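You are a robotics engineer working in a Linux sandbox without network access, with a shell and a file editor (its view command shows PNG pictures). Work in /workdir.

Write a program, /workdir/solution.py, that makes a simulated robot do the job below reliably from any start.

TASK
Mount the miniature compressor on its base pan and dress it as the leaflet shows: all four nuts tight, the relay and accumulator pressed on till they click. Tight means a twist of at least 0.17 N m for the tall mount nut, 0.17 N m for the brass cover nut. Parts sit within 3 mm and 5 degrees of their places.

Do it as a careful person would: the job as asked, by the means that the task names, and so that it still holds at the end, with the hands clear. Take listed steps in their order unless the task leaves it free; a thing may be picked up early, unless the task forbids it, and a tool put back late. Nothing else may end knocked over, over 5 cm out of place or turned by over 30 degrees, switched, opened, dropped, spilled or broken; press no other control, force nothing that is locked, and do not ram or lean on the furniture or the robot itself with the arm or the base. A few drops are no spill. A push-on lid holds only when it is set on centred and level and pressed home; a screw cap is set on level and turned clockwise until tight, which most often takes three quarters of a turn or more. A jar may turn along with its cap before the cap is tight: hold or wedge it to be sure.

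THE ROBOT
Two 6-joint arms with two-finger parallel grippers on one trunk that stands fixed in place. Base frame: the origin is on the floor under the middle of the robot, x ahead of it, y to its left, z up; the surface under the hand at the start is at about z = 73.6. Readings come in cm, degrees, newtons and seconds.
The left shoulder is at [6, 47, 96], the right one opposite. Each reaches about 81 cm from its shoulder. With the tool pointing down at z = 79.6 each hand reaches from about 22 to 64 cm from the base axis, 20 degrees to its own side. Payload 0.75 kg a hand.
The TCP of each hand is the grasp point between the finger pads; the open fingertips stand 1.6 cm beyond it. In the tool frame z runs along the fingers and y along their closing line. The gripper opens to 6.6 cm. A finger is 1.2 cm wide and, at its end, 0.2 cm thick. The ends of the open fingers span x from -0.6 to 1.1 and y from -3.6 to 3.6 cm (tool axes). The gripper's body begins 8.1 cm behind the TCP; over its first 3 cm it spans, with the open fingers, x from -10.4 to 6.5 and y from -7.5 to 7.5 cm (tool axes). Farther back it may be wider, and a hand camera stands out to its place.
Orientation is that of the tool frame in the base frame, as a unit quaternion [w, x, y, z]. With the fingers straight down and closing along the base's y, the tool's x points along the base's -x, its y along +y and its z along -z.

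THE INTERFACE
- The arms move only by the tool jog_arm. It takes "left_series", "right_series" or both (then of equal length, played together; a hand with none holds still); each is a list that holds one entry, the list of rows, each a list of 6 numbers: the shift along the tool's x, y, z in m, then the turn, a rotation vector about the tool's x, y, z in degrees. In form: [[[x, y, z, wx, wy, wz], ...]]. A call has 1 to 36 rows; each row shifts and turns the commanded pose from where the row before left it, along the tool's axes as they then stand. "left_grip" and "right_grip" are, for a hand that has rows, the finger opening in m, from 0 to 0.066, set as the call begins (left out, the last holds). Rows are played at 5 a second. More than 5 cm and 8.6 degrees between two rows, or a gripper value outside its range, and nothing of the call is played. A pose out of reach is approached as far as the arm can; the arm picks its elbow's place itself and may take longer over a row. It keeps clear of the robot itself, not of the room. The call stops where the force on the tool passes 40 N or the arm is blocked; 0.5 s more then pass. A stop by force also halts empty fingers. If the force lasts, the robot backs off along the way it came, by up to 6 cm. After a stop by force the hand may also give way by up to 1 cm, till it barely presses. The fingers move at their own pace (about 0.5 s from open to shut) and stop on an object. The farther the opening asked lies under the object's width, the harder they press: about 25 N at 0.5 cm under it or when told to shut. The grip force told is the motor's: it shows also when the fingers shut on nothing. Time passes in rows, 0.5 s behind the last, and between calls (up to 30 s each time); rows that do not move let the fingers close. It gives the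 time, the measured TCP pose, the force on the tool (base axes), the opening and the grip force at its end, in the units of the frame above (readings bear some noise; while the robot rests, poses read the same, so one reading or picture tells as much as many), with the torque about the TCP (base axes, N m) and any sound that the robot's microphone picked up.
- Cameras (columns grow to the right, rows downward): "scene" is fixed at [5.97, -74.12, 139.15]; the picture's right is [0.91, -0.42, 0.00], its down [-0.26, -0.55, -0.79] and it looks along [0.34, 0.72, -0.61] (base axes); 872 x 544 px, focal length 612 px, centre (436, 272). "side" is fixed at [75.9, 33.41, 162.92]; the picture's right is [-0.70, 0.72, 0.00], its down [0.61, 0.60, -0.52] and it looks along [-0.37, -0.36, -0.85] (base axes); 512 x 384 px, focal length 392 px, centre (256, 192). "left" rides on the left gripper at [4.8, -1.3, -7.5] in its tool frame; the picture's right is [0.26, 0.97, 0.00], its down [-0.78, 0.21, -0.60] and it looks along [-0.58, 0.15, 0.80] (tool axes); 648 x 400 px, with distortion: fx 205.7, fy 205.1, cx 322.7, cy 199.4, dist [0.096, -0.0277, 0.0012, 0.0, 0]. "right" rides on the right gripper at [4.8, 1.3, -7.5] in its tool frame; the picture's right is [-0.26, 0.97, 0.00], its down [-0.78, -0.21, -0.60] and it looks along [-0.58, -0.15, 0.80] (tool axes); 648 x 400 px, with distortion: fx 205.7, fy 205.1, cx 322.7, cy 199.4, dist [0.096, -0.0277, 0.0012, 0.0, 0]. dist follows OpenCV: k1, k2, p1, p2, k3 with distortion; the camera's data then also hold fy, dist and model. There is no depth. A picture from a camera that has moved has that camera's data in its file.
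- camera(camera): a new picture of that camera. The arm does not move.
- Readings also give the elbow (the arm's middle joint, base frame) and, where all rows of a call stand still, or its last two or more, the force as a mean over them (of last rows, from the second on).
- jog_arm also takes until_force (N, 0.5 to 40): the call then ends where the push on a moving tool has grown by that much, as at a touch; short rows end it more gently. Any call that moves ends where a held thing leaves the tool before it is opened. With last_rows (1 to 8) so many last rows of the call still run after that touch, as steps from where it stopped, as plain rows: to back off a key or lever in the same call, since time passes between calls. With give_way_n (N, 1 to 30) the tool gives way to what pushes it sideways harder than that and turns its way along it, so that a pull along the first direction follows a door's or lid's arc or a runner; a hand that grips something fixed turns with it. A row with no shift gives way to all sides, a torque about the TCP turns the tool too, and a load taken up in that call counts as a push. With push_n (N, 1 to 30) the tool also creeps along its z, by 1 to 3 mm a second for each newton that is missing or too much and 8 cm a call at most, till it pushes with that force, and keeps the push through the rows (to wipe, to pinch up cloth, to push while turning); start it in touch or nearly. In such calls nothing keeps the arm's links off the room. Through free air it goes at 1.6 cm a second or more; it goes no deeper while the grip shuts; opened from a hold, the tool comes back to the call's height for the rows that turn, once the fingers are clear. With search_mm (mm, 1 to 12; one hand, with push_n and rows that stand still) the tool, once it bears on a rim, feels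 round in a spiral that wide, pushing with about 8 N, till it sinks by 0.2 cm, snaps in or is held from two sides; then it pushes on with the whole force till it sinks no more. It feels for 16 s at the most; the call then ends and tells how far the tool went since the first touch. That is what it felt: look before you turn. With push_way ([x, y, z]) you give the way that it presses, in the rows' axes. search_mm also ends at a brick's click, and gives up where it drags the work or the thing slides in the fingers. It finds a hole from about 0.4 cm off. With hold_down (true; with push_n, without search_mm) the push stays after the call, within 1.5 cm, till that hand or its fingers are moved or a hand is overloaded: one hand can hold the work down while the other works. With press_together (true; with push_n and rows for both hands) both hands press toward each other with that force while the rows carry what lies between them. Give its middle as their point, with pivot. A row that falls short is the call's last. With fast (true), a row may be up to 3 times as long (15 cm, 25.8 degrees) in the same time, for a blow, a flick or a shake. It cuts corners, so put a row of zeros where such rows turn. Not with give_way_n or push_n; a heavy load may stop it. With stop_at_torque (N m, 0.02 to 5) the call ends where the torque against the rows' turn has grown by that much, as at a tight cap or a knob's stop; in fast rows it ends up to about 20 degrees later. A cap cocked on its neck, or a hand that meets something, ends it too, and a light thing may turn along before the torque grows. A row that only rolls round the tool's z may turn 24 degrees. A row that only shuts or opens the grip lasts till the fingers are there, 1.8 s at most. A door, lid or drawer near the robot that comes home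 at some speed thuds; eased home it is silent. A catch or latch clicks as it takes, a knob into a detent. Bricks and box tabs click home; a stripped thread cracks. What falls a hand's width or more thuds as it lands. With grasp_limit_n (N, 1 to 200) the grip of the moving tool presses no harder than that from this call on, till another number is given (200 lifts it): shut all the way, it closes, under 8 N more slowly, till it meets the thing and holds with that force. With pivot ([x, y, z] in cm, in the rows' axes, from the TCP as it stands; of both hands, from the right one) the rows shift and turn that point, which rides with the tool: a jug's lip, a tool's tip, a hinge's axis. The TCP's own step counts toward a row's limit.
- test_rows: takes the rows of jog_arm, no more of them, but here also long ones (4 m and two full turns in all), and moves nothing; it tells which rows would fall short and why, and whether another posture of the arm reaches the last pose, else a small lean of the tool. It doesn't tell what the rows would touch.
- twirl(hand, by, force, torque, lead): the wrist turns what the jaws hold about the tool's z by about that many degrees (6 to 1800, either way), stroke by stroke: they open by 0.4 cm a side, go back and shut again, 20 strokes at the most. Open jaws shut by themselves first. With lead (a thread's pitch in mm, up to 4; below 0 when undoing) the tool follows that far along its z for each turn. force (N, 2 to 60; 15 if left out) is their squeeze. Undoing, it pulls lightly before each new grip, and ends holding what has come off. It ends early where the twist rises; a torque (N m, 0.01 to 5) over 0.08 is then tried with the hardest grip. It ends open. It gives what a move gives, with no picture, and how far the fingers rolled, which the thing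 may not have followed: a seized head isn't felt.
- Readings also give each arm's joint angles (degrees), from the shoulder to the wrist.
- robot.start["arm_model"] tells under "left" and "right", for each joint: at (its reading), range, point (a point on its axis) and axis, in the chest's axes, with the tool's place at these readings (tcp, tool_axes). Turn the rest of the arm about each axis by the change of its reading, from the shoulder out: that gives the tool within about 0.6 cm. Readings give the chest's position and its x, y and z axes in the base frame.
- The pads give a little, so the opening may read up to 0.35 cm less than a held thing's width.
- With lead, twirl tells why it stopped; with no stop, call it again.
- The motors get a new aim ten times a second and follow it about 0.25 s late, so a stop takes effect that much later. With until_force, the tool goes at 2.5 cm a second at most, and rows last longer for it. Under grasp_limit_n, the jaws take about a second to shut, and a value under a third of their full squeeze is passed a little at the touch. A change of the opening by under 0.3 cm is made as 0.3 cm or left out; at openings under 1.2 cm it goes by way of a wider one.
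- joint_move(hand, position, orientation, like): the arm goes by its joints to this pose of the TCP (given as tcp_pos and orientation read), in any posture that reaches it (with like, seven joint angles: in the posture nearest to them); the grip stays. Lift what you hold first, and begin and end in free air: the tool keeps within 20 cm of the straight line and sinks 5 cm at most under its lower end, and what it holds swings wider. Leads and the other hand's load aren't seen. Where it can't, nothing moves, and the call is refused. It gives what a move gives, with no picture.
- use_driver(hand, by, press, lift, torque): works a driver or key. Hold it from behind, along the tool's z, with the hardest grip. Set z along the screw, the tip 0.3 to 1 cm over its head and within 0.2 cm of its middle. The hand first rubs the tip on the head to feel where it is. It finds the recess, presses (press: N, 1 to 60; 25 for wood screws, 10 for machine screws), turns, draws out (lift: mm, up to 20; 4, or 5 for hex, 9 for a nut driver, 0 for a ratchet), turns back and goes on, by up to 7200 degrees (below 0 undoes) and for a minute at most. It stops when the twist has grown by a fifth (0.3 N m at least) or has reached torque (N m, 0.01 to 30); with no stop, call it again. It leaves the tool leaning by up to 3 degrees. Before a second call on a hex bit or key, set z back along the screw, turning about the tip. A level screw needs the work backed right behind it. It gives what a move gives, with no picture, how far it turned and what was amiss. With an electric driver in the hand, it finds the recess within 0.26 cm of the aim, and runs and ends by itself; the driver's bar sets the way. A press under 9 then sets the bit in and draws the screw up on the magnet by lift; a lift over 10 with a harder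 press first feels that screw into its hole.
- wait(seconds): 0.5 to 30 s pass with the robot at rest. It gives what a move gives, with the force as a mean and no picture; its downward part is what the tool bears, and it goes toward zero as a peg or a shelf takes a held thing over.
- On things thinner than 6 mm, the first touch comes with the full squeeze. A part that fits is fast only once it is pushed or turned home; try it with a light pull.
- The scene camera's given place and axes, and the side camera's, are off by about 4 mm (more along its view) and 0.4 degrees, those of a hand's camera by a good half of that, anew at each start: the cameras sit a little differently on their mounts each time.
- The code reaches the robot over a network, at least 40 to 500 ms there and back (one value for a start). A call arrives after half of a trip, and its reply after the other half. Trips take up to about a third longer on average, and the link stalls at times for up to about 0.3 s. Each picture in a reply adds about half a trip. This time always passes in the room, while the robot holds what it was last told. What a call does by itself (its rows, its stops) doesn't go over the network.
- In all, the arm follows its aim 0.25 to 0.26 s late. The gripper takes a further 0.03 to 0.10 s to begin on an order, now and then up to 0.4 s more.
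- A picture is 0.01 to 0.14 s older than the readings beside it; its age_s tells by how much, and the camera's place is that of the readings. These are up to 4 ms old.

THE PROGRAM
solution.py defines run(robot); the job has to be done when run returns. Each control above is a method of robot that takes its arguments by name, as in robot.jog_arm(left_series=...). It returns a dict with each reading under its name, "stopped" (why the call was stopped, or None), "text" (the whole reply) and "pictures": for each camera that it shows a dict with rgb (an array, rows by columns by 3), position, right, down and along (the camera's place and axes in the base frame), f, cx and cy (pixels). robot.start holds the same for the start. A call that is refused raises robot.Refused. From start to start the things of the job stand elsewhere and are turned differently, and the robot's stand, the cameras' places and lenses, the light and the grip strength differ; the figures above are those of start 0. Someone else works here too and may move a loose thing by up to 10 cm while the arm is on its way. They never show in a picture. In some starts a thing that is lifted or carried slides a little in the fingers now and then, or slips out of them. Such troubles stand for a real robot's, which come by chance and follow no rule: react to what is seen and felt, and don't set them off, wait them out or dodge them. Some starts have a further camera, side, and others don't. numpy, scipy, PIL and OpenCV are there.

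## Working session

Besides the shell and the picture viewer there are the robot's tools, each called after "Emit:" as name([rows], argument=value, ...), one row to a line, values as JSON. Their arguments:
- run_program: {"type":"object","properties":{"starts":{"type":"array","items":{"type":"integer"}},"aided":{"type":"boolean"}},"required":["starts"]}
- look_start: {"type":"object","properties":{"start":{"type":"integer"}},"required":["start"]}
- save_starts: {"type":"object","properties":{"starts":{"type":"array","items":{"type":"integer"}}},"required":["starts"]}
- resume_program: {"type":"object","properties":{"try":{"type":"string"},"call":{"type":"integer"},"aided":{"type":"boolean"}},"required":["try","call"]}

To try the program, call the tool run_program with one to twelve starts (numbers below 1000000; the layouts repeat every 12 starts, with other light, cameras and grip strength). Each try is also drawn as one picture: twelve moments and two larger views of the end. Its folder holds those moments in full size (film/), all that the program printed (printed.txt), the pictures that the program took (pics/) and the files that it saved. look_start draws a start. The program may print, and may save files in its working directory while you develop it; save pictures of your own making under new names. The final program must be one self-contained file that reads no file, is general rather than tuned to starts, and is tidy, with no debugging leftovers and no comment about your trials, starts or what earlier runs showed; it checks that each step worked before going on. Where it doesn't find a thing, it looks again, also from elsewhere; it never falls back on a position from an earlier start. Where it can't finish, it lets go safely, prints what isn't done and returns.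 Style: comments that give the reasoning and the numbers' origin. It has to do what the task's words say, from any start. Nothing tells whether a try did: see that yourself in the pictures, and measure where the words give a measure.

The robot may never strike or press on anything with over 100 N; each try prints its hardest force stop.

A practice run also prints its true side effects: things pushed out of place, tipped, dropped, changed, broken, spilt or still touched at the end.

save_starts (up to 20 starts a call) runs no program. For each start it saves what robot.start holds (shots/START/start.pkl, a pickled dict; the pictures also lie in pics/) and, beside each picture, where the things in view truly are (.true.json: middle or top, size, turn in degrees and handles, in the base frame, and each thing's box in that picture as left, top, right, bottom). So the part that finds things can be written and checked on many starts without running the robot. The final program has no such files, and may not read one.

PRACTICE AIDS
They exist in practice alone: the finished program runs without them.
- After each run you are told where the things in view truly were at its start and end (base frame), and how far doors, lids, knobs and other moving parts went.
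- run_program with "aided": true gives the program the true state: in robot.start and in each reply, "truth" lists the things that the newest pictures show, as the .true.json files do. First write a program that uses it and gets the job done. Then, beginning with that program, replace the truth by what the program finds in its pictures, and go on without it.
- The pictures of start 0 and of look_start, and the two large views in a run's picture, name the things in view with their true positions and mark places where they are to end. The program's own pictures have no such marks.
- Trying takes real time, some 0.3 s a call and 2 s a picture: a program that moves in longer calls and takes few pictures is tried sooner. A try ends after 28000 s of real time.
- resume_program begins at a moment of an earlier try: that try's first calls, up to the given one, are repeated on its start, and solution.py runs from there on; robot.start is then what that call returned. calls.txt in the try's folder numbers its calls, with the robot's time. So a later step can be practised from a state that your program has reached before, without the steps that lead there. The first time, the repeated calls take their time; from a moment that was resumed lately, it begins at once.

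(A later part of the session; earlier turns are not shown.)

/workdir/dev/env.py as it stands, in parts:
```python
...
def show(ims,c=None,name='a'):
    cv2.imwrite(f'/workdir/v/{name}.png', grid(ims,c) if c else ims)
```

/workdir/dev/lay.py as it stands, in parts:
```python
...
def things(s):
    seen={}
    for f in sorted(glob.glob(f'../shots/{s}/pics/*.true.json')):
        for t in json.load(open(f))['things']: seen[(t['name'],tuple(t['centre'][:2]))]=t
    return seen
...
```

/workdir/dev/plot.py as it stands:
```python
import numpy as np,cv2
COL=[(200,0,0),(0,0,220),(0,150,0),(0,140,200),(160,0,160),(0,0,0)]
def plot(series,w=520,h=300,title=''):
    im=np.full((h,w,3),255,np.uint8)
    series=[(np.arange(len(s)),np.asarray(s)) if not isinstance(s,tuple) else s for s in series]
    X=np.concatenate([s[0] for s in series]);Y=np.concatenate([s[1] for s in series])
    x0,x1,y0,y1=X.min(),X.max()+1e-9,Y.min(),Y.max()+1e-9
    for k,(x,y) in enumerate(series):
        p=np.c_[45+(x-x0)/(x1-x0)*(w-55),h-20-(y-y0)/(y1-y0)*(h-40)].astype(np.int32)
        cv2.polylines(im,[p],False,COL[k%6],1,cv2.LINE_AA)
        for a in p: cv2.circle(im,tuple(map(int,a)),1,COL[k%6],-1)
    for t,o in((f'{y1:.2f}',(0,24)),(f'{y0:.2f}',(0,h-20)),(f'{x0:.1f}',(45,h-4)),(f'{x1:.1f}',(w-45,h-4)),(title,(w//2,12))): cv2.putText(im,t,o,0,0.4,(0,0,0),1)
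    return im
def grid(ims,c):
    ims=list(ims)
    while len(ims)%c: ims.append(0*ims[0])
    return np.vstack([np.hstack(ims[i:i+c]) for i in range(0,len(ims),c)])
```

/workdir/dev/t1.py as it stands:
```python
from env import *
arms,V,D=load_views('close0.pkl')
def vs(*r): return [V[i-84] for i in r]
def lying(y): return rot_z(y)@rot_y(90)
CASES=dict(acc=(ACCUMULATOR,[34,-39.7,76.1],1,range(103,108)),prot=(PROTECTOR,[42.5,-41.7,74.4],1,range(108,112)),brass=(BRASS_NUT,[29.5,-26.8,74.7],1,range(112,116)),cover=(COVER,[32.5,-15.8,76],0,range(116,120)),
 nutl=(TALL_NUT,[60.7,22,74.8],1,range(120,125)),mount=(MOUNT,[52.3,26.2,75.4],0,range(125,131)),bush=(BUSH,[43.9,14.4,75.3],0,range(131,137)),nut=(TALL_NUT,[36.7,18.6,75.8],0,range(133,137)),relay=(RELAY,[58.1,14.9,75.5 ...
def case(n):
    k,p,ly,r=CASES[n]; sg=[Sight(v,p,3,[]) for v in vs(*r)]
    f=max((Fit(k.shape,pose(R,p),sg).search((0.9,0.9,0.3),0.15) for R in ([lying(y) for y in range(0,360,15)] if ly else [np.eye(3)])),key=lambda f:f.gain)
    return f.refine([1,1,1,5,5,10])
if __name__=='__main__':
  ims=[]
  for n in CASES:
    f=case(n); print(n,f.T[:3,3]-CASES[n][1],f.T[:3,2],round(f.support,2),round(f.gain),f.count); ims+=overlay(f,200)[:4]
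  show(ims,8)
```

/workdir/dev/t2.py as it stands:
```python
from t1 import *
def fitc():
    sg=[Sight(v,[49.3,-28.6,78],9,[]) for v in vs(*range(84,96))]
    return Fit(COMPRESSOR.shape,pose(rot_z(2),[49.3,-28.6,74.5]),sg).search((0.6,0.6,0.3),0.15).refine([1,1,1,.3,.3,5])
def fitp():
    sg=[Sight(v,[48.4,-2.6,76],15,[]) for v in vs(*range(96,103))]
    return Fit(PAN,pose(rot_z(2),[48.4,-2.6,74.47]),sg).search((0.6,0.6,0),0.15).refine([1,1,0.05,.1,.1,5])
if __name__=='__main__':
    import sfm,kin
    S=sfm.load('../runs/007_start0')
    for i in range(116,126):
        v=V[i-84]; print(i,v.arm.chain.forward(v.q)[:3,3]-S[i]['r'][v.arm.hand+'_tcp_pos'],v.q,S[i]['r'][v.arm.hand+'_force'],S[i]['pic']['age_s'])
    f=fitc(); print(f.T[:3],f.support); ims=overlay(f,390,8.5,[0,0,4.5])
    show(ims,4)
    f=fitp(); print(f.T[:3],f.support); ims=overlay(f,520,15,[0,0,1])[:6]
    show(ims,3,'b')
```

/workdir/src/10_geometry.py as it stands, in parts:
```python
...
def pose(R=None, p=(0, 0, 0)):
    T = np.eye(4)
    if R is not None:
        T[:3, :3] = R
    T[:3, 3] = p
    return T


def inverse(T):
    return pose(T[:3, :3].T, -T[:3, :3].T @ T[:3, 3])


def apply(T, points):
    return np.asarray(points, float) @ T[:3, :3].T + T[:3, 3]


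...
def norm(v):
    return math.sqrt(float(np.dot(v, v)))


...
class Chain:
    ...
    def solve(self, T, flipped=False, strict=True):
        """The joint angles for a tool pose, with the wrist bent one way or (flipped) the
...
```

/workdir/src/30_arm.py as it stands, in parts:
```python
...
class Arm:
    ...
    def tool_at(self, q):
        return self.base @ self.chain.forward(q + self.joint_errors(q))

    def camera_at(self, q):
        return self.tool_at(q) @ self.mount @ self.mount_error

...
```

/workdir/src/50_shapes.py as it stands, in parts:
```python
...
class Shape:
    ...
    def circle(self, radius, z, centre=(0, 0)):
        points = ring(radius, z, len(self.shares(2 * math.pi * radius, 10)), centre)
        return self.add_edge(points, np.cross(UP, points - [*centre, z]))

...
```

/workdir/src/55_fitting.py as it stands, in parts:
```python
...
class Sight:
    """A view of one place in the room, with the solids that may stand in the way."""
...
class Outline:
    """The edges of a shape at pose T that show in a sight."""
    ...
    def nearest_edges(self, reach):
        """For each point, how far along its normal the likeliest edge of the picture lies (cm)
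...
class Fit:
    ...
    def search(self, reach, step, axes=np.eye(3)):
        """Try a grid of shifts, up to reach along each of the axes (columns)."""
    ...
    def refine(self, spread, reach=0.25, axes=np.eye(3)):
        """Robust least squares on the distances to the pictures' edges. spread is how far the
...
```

View /workdir/v/a.png

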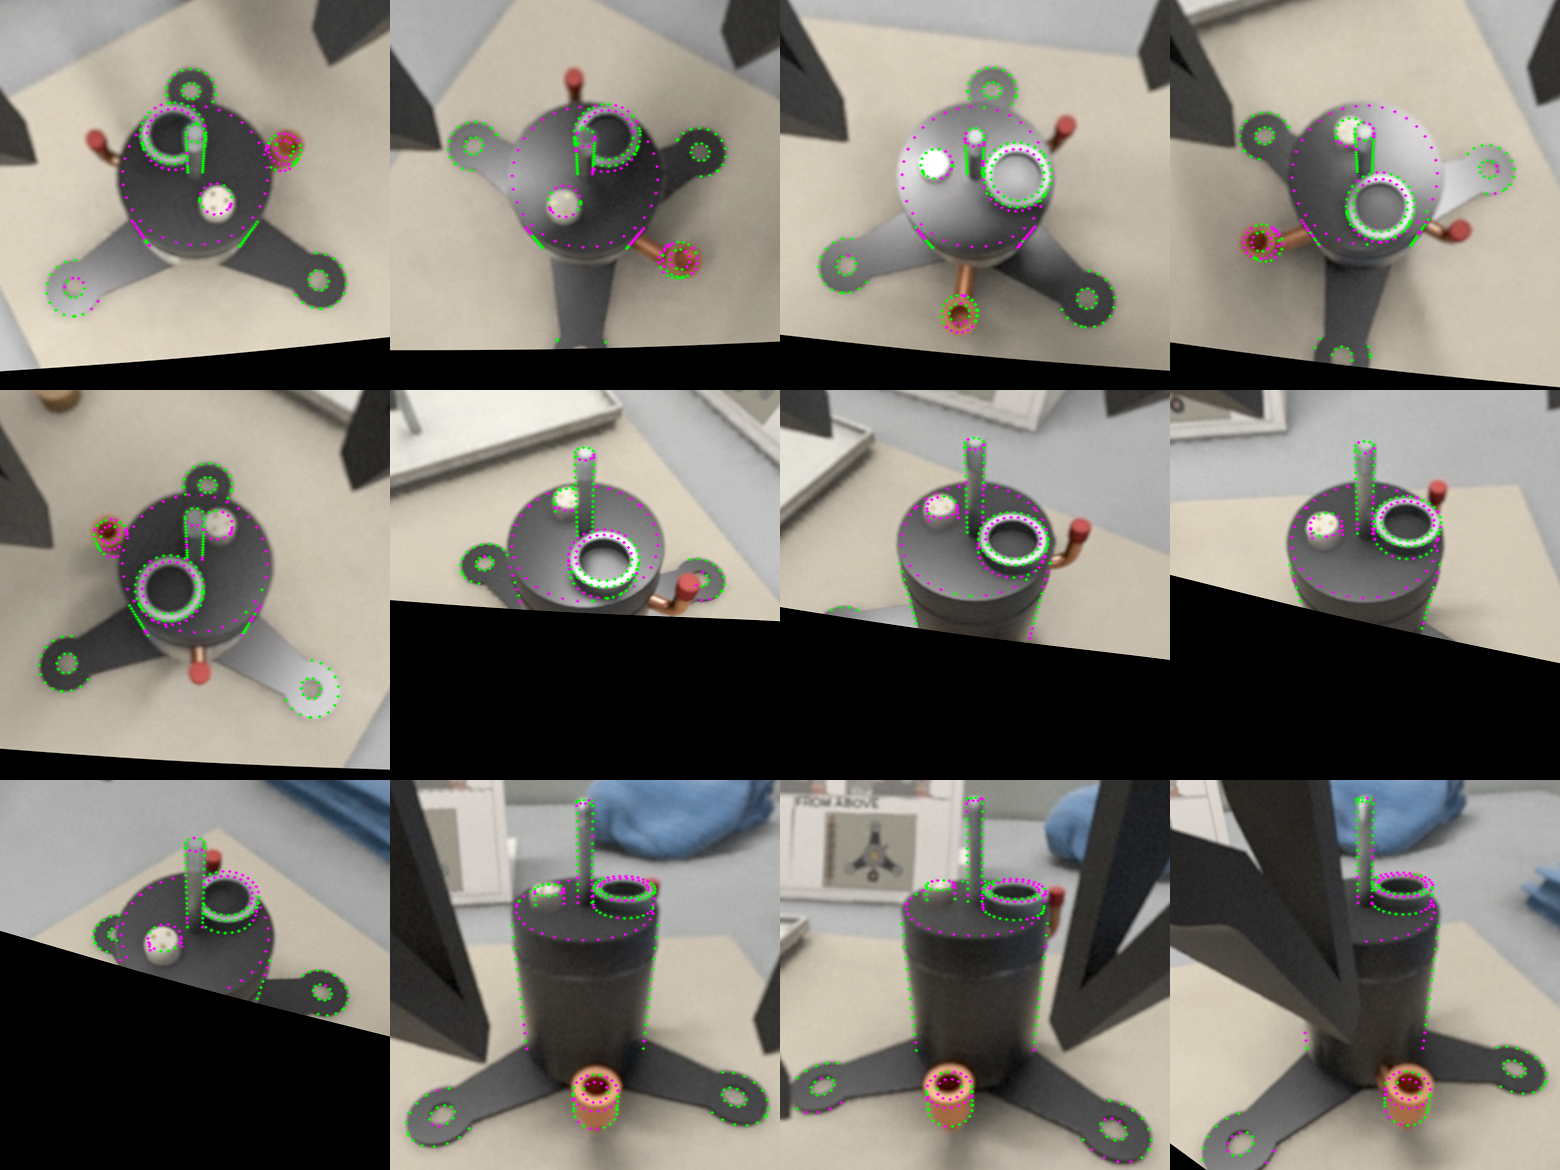

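View /workdir/v/b.png

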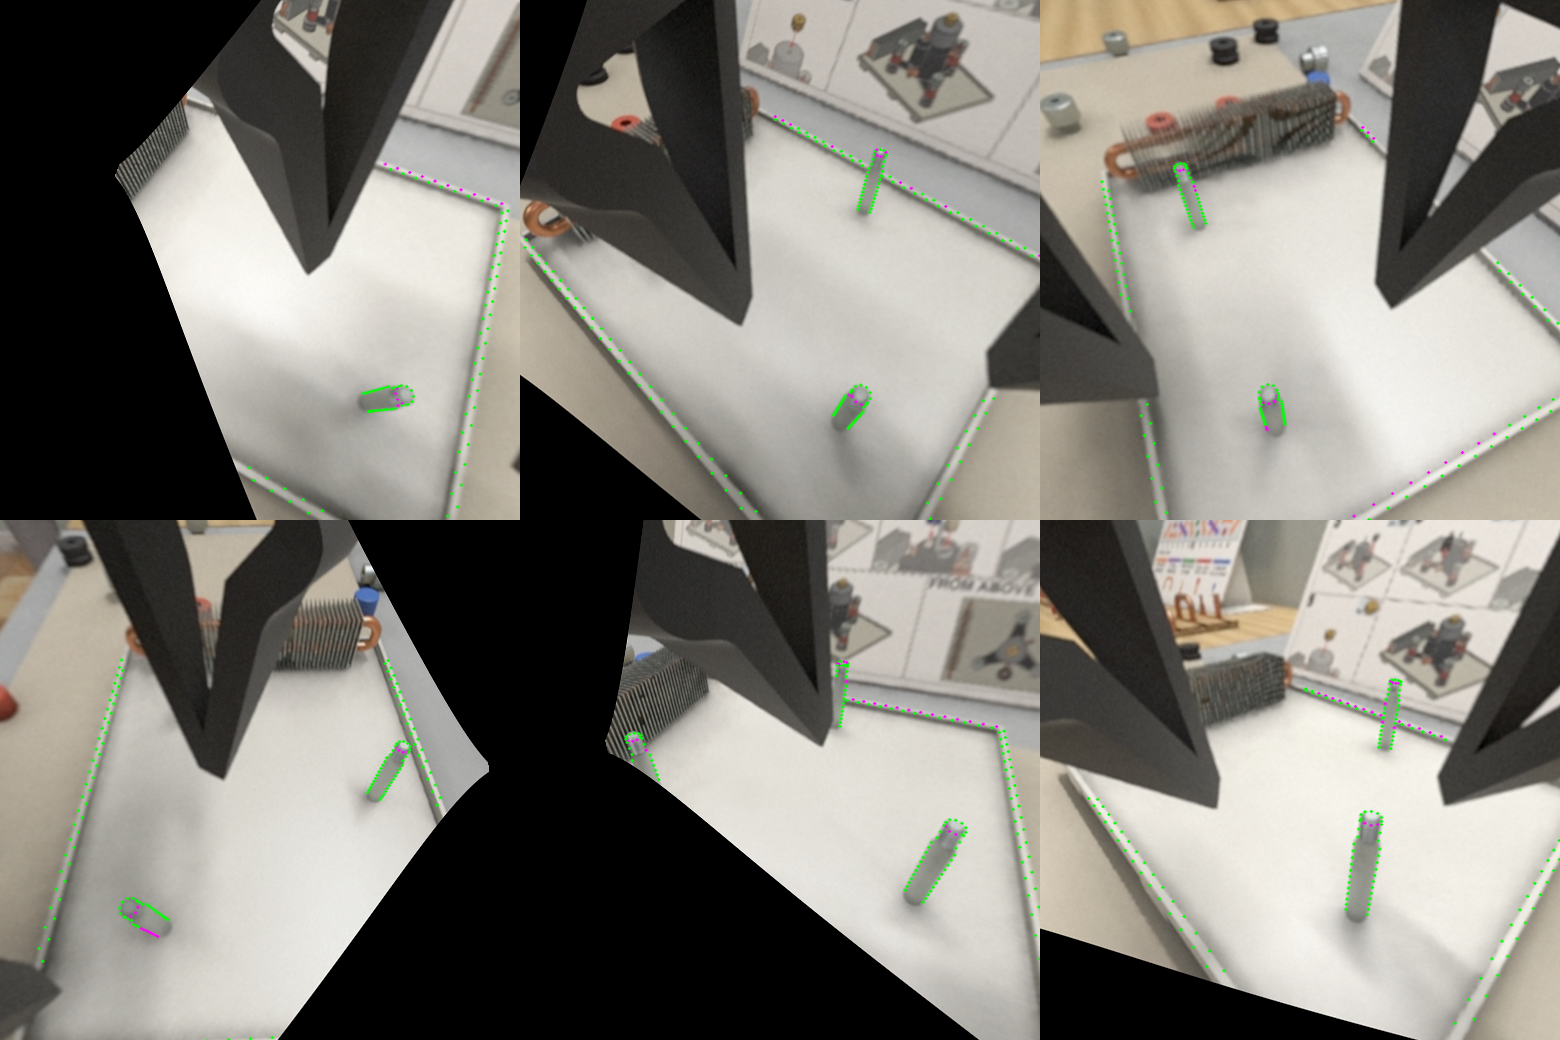

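```bash
cd /workdir/dev && cat > t3.py <<'E'
from t2 import *
from lay import things
S=things(0); K={'rubber mount':MOUNT,'bush':BUSH,'mount nut':TALL_NUT,'relay':RELAY}
fits=[]
for t in S.values():
    for n,k in K.items():
        if n in t['name']:
            p=np.array(t['centre'])+[-.7,.1,0]; sg=[Sight(v,p,2,[]) for v in V[37:58] if norm(v.eye-p)<25]
            fits.append(Fit(k.shape,pose(lying(0) if t['tilt'] else None,p),sg).search((.4,.4,0),.1).refine([1,1,1,1,1,3]))
ims=[]
for i in range(120,142):
    v=V[i-84]; q0=v.q.copy(); res=[]
    for js in ([],[0],[1],[2],[3],[4],[5],[0,1,2,3,4,5]):
        d=np.zeros(6)
        for it in range(8):
            v.tool=v.arm.tool_at(q0+d); v.camera=v.arm.camera_at(q0+d); v.eye=v.camera[:3,3]
            R=[]
            for f in fits:
                o=Outline(Sight(v,f.T[:3,3],2,[]),f.shape,f.T)
                if o.count<5: continue
                g,c=o.nearest_edges(0.4*0.7**it)
                J=np.array([((apply(v.camera@inverse(v.arm.camera_at(q0+d+1e-3*e)),o.points)-o.points)*o.normals).sum(1)/1e-3 for e in np.eye(6)]).T
                R.append(np.c_[J/o.pixel[:,None],g/o.pixel,c])
            R=np.vstack(R); w=R[:,7]/(1+(R[:,6]/max(0.7,5*.7**it))**2); J=R[:,js]
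            if js: d[js]+=np.linalg.solve((J.T*w)@J+3*np.eye(len(js)),(J.T*w)@R[:,6]-3*d[js])
        res.append(f'{w.mean():.2f}'+(f'({d[js[0]]:.2f})' if len(js)==1 else ''))
    print(i,*res,d)
E
python3 t3.py
```

```text
120 0.13 0.24(0.39) 0.20(-0.48) 0.14(-0.02) 0.24(0.79) 0.17(0.74) 0.21(1.91) 0.69 [ 0.46 -0.07  0.36  0.14  0.23 -0.17]
121 0.40 0.40(-0.01) 0.47(0.07) 0.48(0.10) 0.41(-0.06) 0.46(0.15) 0.43(-0.32) 0.47 [ 0.02 -0.03  0.06 -0.12  0.08 -0.  ]
122 0.49 0.49(-0.00) 0.56(0.06) 0.60(0.07) 0.49(0.00) 0.57(0.10) 0.51(0.13) 0.63 [-0.03 -0.01  0.09  0.08  0.01 -0.23]
123 0.39 0.39(0.00) 0.38(0.05) 0.51(0.16) 0.39(0.00) 0.62(0.21) 0.39(0.09) 0.63 [-0.09 -0.01  0.06  0.19  0.17 -0.14]
124 0.12 0.15(0.17) 0.12(-0.00) 0.17(-0.68) 0.14(0.41) 0.20(-0.71) 0.16(2.57) 0.19 [ 0.06 -0.34 -0.1   0.62  0.08  1.76]
125 0.59 0.59(0.00) 0.61(0.03) 0.63(0.03) 0.60(-0.01) 0.63(0.05) 0.60(-0.13) 0.72 [ 0.1  -0.24  0.41 -0.23 -0.38 -0.03]
126 0.68 0.69(0.01) 0.68(-0.01) 0.68(-0.01) 0.68(0.02) 0.68(-0.01) 0.70(-0.13) 0.70 [ 0.   -0.14  0.26  0.01 -0.28 -0.11]
127 0.70 0.70(-0.01) 0.77(-0.04) 0.78(-0.04) 0.70(-0.02) 0.77(-0.08) 0.70(-0.03) 0.79 [ 0.01 -0.04  0.02 -0.05 -0.05 -0.04]
128 0.53 0.52(0.00) 0.54(-0.04) 0.60(-0.08) 0.53(0.01) 0.64(-0.13) 0.53(0.06) 0.68 [ 0.04 -0.07  0.15 -0.08 -0.31 -0.04]
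129 0.65 0.65(0.01) 0.69(0.02) 0.70(0.03) 0.68(0.13) 0.65(0.01) 0.65(-0.06) 0.71 [-0.05 -0.08  0.13  0.01 -0.15 -0.02]
130 0.54 0.67(-0.08) 0.55(0.02) 0.55(0.01) 0.56(-0.16) 0.62(-0.12) 0.54(0.06) 0.73 [-0.08 -0.06  0.12  0.16 -0.04 -0.27]
131 0.62 0.62(-0.00) 0.63(-0.02) 0.63(-0.02) 0.63(-0.10) 0.62(-0.01) 0.63(-0.16) 0.66 [-0.14 -0.3   0.28  0.24 -0.42 -0.38]
132 0.60 0.61(-0.03) 0.63(0.04) 0.63(0.04) 0.60(-0.09) 0.61(-0.05) 0.60(0.04) 0.65 [-0.1   0.01  0.   -0.12  0.13 -0.01]
133 0.62 0.62(0.01) 0.62(0.02) 0.62(0.01) 0.62(0.03) 0.62(-0.01) 0.62(-0.02) 0.63 [ 0.02 -0.04  0.07 -0.07 -0.02  0.03]
134 0.55 0.55(0.01) 0.56(-0.02) 0.56(-0.01) 0.57(0.14) 0.55(0.01) 0.55(0.08) 0.59 [-0.05  0.03 -0.02  0.23  0.09  0.02]
135 0.54 0.55(0.02) 0.59(-0.07) 0.61(-0.07) 0.55(-0.10) 0.62(-0.14) 0.60(-0.18) 0.64 [-0.18 -0.2   0.22  0.27 -0.22 -0.58]
136 0.66 0.67(0.03) 0.66(-0.01) 0.66(-0.02) 0.66(0.00) 0.66(-0.03) 0.66(-0.08) 0.68 [ 0.08  0.07 -0.14 -0.07  0.16  0.05]
137 0.58 0.63(0.03) 0.58(-0.02) 0.60(-0.04) 0.59(0.05) 0.63(-0.12) 0.59(-0.10) 0.67 [-0.01 -0.08  0.15  0.12 -0.26 -0.21]
138 0.50 0.51(-0.02) 0.58(-0.06) 0.59(-0.06) 0.50(-0.01) 0.60(-0.13) 0.51(-0.22) 0.61 [-0.08  0.04 -0.14  0.16  0.15 -0.35]
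139 0.59 0.60(0.03) 0.61(-0.05) 0.60(-0.02) 0.60(0.06) 0.60(-0.02) 0.60(0.22) 0.76 [-0.09 -0.46  0.13  0.03  0.31 -0.  ]
140 0.59 0.59(-0.00) 0.60(-0.04) 0.62(-0.04) 0.59(-0.01) 0.61(-0.06) 0.59(-0.04) 0.64 [-0.15 -0.17  0.15  0.35 -0.13 -0.32]
141 0.64 0.66(0.05) 0.65(0.03) 0.65(0.04) 0.65(0.06) 0.64(0.03) 0.64(0.05) 0.68 [ 0.03 -0.29  0.39  0.08 -0.38 -0.04]
```

```bash
cd /workdir/dev && cat > t4.py <<'E'
src=open('t3.py').read(); exec(src[:src.index('ims=[]')])
ims=[]
for i in (120,121,123,124):
    v=V[i-84]; im=cv2.resize(v.rgb[...,::-1],None,fx=1.2,fy=1.2)
    for f in fits:
        for p in Outline(Sight(v,f.T[:3,3],2,[]),f.shape,f.T).uv: cv2.circle(im,tuple(((p+.5)*1.2).astype(int).tolist()),0,(0,255,0),-1)
    ims.append(im)
show(ims,2)
E
python3 t4.py; sed -n '330,352p' ../runs/007_start0/calls.txt | tr '\n' ';'; cat ../runs/007_start0/printed.txt
```

```text
330 241.1 s jog_arm;331 241.2 s camera;332 242.6 s joint_move;333 243.4 s jog_arm;334 243.4 s camera;335 244.9 s joint_move;336 245.7 s jog_arm;337 245.8 s camera;338 247.3 s joint_move;339 248.1 s jog_arm;340 249.3 s joint_move;341 250.1 s jog_arm;342 250.2 s camera;343 252.2 s joint_move;344 252.9 s jog_arm;345 253.0 s camera;346 255.0 s joint_move;347 255.7 s jog_arm;348 255.8 s camera;349 257.8 s joint_move;350 258.6 s jog_arm;351 258.6 s camera;352 259.9 s joint_move;no [60.5 22.2 96. ]
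no [61.23 21.38 96.  ]
```

View /workdir/v/a.png

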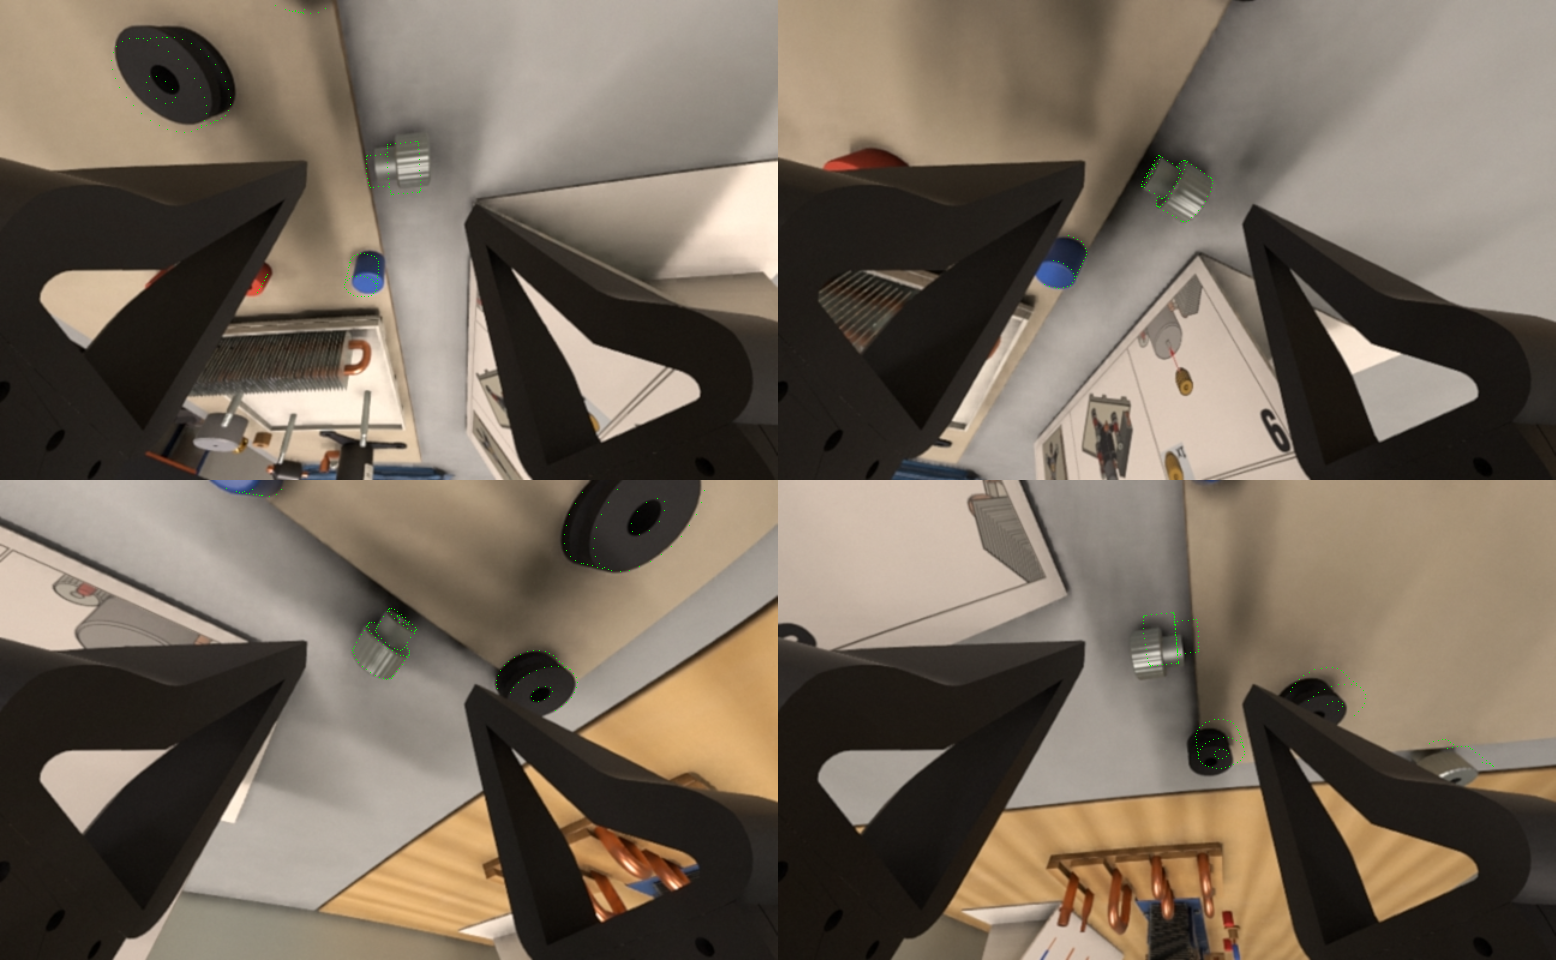

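```bash
cd /workdir; ls; wc -l src/* dev/*.py; cat src/10_geometry.py src/20_gripper.py
```

```text
dev
mont.py
pics
runs
shots
showtrue.py
solution.py
src
start0
v
  162 src/10_geometry.py
   64 src/20_gripper.py
  119 src/30_arm.py
  183 src/40_views.py
  156 src/50_shapes.py
  138 src/55_fitting.py
   40 dev/ba2.py
   49 dev/ba3.py
   20 dev/carve.py
   37 dev/devlib.py
   55 dev/e1.py
   28 dev/e2.py
   25 dev/e3.py
   32 dev/e4.py
   19 dev/e5.py
   46 dev/e6.py
   15 dev/e7.py
   22 dev/e8.py
    6 dev/env.py
   40 dev/fitkin.py
   82 dev/kin.py
   13 dev/lag.py
   44 dev/lay.py
   38 dev/meas.py
   17 dev/plot.py
   11 dev/poses.py
   80 dev/sfm.py
   21 dev/stiff.py
   15 dev/t1.py
   16 dev/t2.py
   27 dev/t3.py
    8 dev/t4.py
   10 dev/tips.py
   17 dev/tips2.py
 1655 total
import functools
import itertools
import math

import cv2
import numpy as np
from scipy import ndimage, spatial

HANDS = ("left", "right")
OTHER = {"left": "right", "right": "left"}
UP = np.array([0.0, 0.0, 1.0])


class Trouble(Exception):
    """A step did not work out; the caller looks again and retries, or gives the job up."""


# ---------------------------------------------------------------------------------------------
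# Rigid geometry. Lengths are cm, angles degrees, poses 4 x 4 matrices in the base frame.
# ---------------------------------------------------------------------------------------------

def rot_x(deg):
    c, s = math.cos(math.radians(deg)), math.sin(math.radians(deg))
    return np.array([[1, 0, 0], [0, c, -s], [0, s, c]])


def rot_y(deg):
    c, s = math.cos(math.radians(deg)), math.sin(math.radians(deg))
    return np.array([[c, 0, s], [0, 1, 0], [-s, 0, c]])


def rot_z(deg):
    c, s = math.cos(math.radians(deg)), math.sin(math.radians(deg))
    return np.array([[c, -s, 0], [s, c, 0], [0, 0, 1]])


def rot(vector):
    """The rotation matrix of a rotation vector."""
    return cv2.Rodrigues(np.radians(np.asarray(vector, float)))[0]


def rotvec(R):
    """The rotation vector of a rotation matrix."""
    v = np.array([R[2, 1] - R[1, 2], R[0, 2] - R[2, 0], R[1, 0] - R[0, 1]]) / 2
    sine, cosine = norm(v), (R[0, 0] + R[1, 1] + R[2, 2] - 1) / 2
    if sine < 1e-9:
        return np.degrees(v if cosine > 0 else cv2.Rodrigues(np.array(R[:3, :3]))[0].ravel())
    return v * (math.degrees(math.atan2(sine, cosine)) / sine)


def pose(R=None, p=(0, 0, 0)):
    T = np.eye(4)
    if R is not None:
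        T[:3, :3] = R
    T[:3, 3] = p
    return T


def inverse(T):
    return pose(T[:3, :3].T, -T[:3, :3].T @ T[:3, 3])


def apply(T, points):
    return np.asarray(points, float) @ T[:3, :3].T + T[:3, 3]


def shifted(T, by):
    return pose(T[:3, :3], T[:3, 3] + by)


def between(A, B, t):
    """The pose a share t of the way from A to B."""
    turn = rotvec(A[:3, :3].T @ B[:3, :3])
    return pose(A[:3, :3] @ rot(turn * t), A[:3, 3] + t * (B[:3, 3] - A[:3, 3]))


def norm(v):
    return math.sqrt(float(np.dot(v, v)))


def unit(v):
    v = np.asarray(v, float)
    return v / np.maximum(np.linalg.norm(v, axis=-1, keepdims=True), 1e-12)


def angle(a, b):
    return math.degrees(math.acos(np.clip(np.dot(unit(a), unit(b)), -1, 1)))


def wrap(deg):
    return (deg + 180) % 360 - 180


def heading(v):
    return math.degrees(math.atan2(v[1], v[0]))


def swing(a, b):
    """The least rotation that takes direction a to direction b."""
    axis = np.cross(a, b)
    if norm(axis) < 1e-9:
        axis = np.cross(a, [1, 0, 0] if abs(a[0]) < 0.9 else [0, 1, 0])
    return rot(unit(axis) * angle(a, b))


# ---------------------------------------------------------------------------------------------
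# Kinematics. The link lengths and joint ranges are those of robot.start["arm_model"]; the
# third of its seven joints is fixed and left out here.
# ---------------------------------------------------------------------------------------------

MIRROR = {"left": -1.0, "right": 1.0}
UPPER_ARM = np.array([5.955, 0.0, 30.0])
FOREARM = 30.0
WRIST_TO_TCP = 19.97
# A few degrees inside the ranges; the elbow is straight at 11 degrees and is kept bent.
JOINT_LOW = np.array([-170.0, -100.0, 22.0, -170.0, -100.0, -171.0])
JOINT_HIGH = np.array([170.0, 68.5, 165.0, 170.0, 122.0, 171.0])
MOVING_JOINTS = [0, 1, 3, 4, 5, 6]


class Chain:
    """Forward and inverse kinematics of one arm, whose three wrist axes meet in a point."""

    def __init__(self, hand, shoulder):
        self.sign, self.shoulder = MIRROR[hand], np.asarray(shoulder, float)

    def links(self, q):
        """The elbow, the wrist and the tool pose at the joint angles q."""
        R = rot_z(self.sign * q[0]) @ rot_y(q[1])
        elbow = self.shoulder + R @ UPPER_ARM
        R = R @ rot_y(q[2])
        wrist = elbow + FOREARM * R[:, 2]
        R = R @ rot_z(self.sign * q[3]) @ rot_y(q[4]) @ rot_z(self.sign * q[5])
        return elbow, wrist, pose(R, wrist + WRIST_TO_TCP * R[:, 2])

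    def forward(self, q):
        return self.links(q)[2]

    def solve(self, T, flipped=False, strict=True):
        """The joint angles for a tool pose, with the wrist bent one way or (flipped) the
        other. None where it is out of reach, unless strict is off."""
        w = T[:3, 3] - WRIST_TO_TCP * T[:3, 2] - self.shoulder
        upper, crank = norm(UPPER_ARM), math.degrees(math.atan2(UPPER_ARM[0], UPPER_ARM[2]))
        cosine = (np.dot(w, w) - upper ** 2 - FOREARM ** 2) / (2 * upper * FOREARM)
        if abs(cosine) > 1 and strict:
            return None
        bend = math.acos(max(-1.0, min(1.0, cosine)))
        waist = heading(w)
        shoulder = math.degrees(math.atan2(math.hypot(w[0], w[1]), w[2])
                                - math.atan2(FOREARM * math.sin(bend), upper + FOREARM * math.cos(bend))) - crank
        elbow = math.degrees(bend) + crank
        M = (rot_z(waist) @ rot_y(shoulder + elbow)).T @ T[:3, :3]
        pitch = math.degrees(math.acos(max(-1.0, min(1.0, M[2, 2]))))
        twist, roll = heading(M[:2, 2]), heading((-M[2, 0], M[2, 1]))
        if flipped:
            twist, pitch, roll = wrap(twist + 180), -pitch, wrap(roll + 180)
        q = np.array([self.sign * waist, shoulder, elbow, self.sign * twist, pitch, self.sign * roll])
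        if strict and not ((q >= JOINT_LOW).all() and (q <= JOINT_HIGH).all()):
            return None
        return q


# ---------------------------------------------------------------------------------------------
# Convex bodies, and the gripper as a set of them.
# ---------------------------------------------------------------------------------------------

class Solid:
    """A convex body: its corners, and its faces as rows (outward normal, offset)."""

    def __init__(self, corners, faces=None):
        self.corners = np.asarray(corners, float)
        if faces is None:
            faces = np.unique(spatial.ConvexHull(self.corners).equations.round(4), axis=0)
        self.faces = faces

    def middle(self):
        return self.corners.mean(0)

    def radius(self):
        return np.linalg.norm(self.corners - self.middle, axis=1).max()

    def at(self, T):
        return Solid(apply(T, self.corners), self.faces @ inverse(T))


def slab(xs, ys, zs):
    return list(itertools.product(xs, ys, zs))


def ring(radius, z, count=12, centre=(0, 0)):
    a = np.arange(count) * (2 * math.pi / count)
    return np.column_stack([centre[0] + radius * np.cos(a), centre[1] + radius * np.sin(a), np.full(count, z)])


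def stacked(solids):
    """The faces of several solids in one array, and the row at which each solid begins."""
    return np.vstack([s.faces for s in solids]), np.cumsum([0] + [len(s.faces) for s in solids[:-1]])


FULLY_OPEN = 6.6
FINGERTIP = 1.6


@functools.lru_cache(maxsize=None)
def gripper_solids(opening_mm):
    """The gripper in the tool frame, fingers first. The sizes are the robot's data, filled in
    from pictures of one hand taken by the other."""
    solids = []
    for side in (-1, 1):
        def across(*ys):
            return [side * (opening_mm / 20 + y) for y in ys]
        solids.append(Solid(slab((-0.2, 0.85), across(0, 0.2), [FINGERTIP])
                            + slab((-2.75, 2.85), across(0.5, 3.05), (-4.8, -7.3))))
    solids.append(Solid(slab((-4.0, 3.3), (-7.5, 7.5), (-7.3, -11))))      # slide
    solids.append(Solid(slab((3.3, 6.5), (-2.3, 2.3), (-7.1, -10))))       # hand camera
    solids.append(Solid(slab((-12.0, -4.0), (-2.4, 2.4), (-9.6, -15))))    # bracket opposite it
    solids.append(Solid(np.vstack([ring(4.2, -10, 8), ring(4.2, -23, 8)])))  # wrist
    return solids


def gripper(opening):
    return gripper_solids(round(10 * opening))
```

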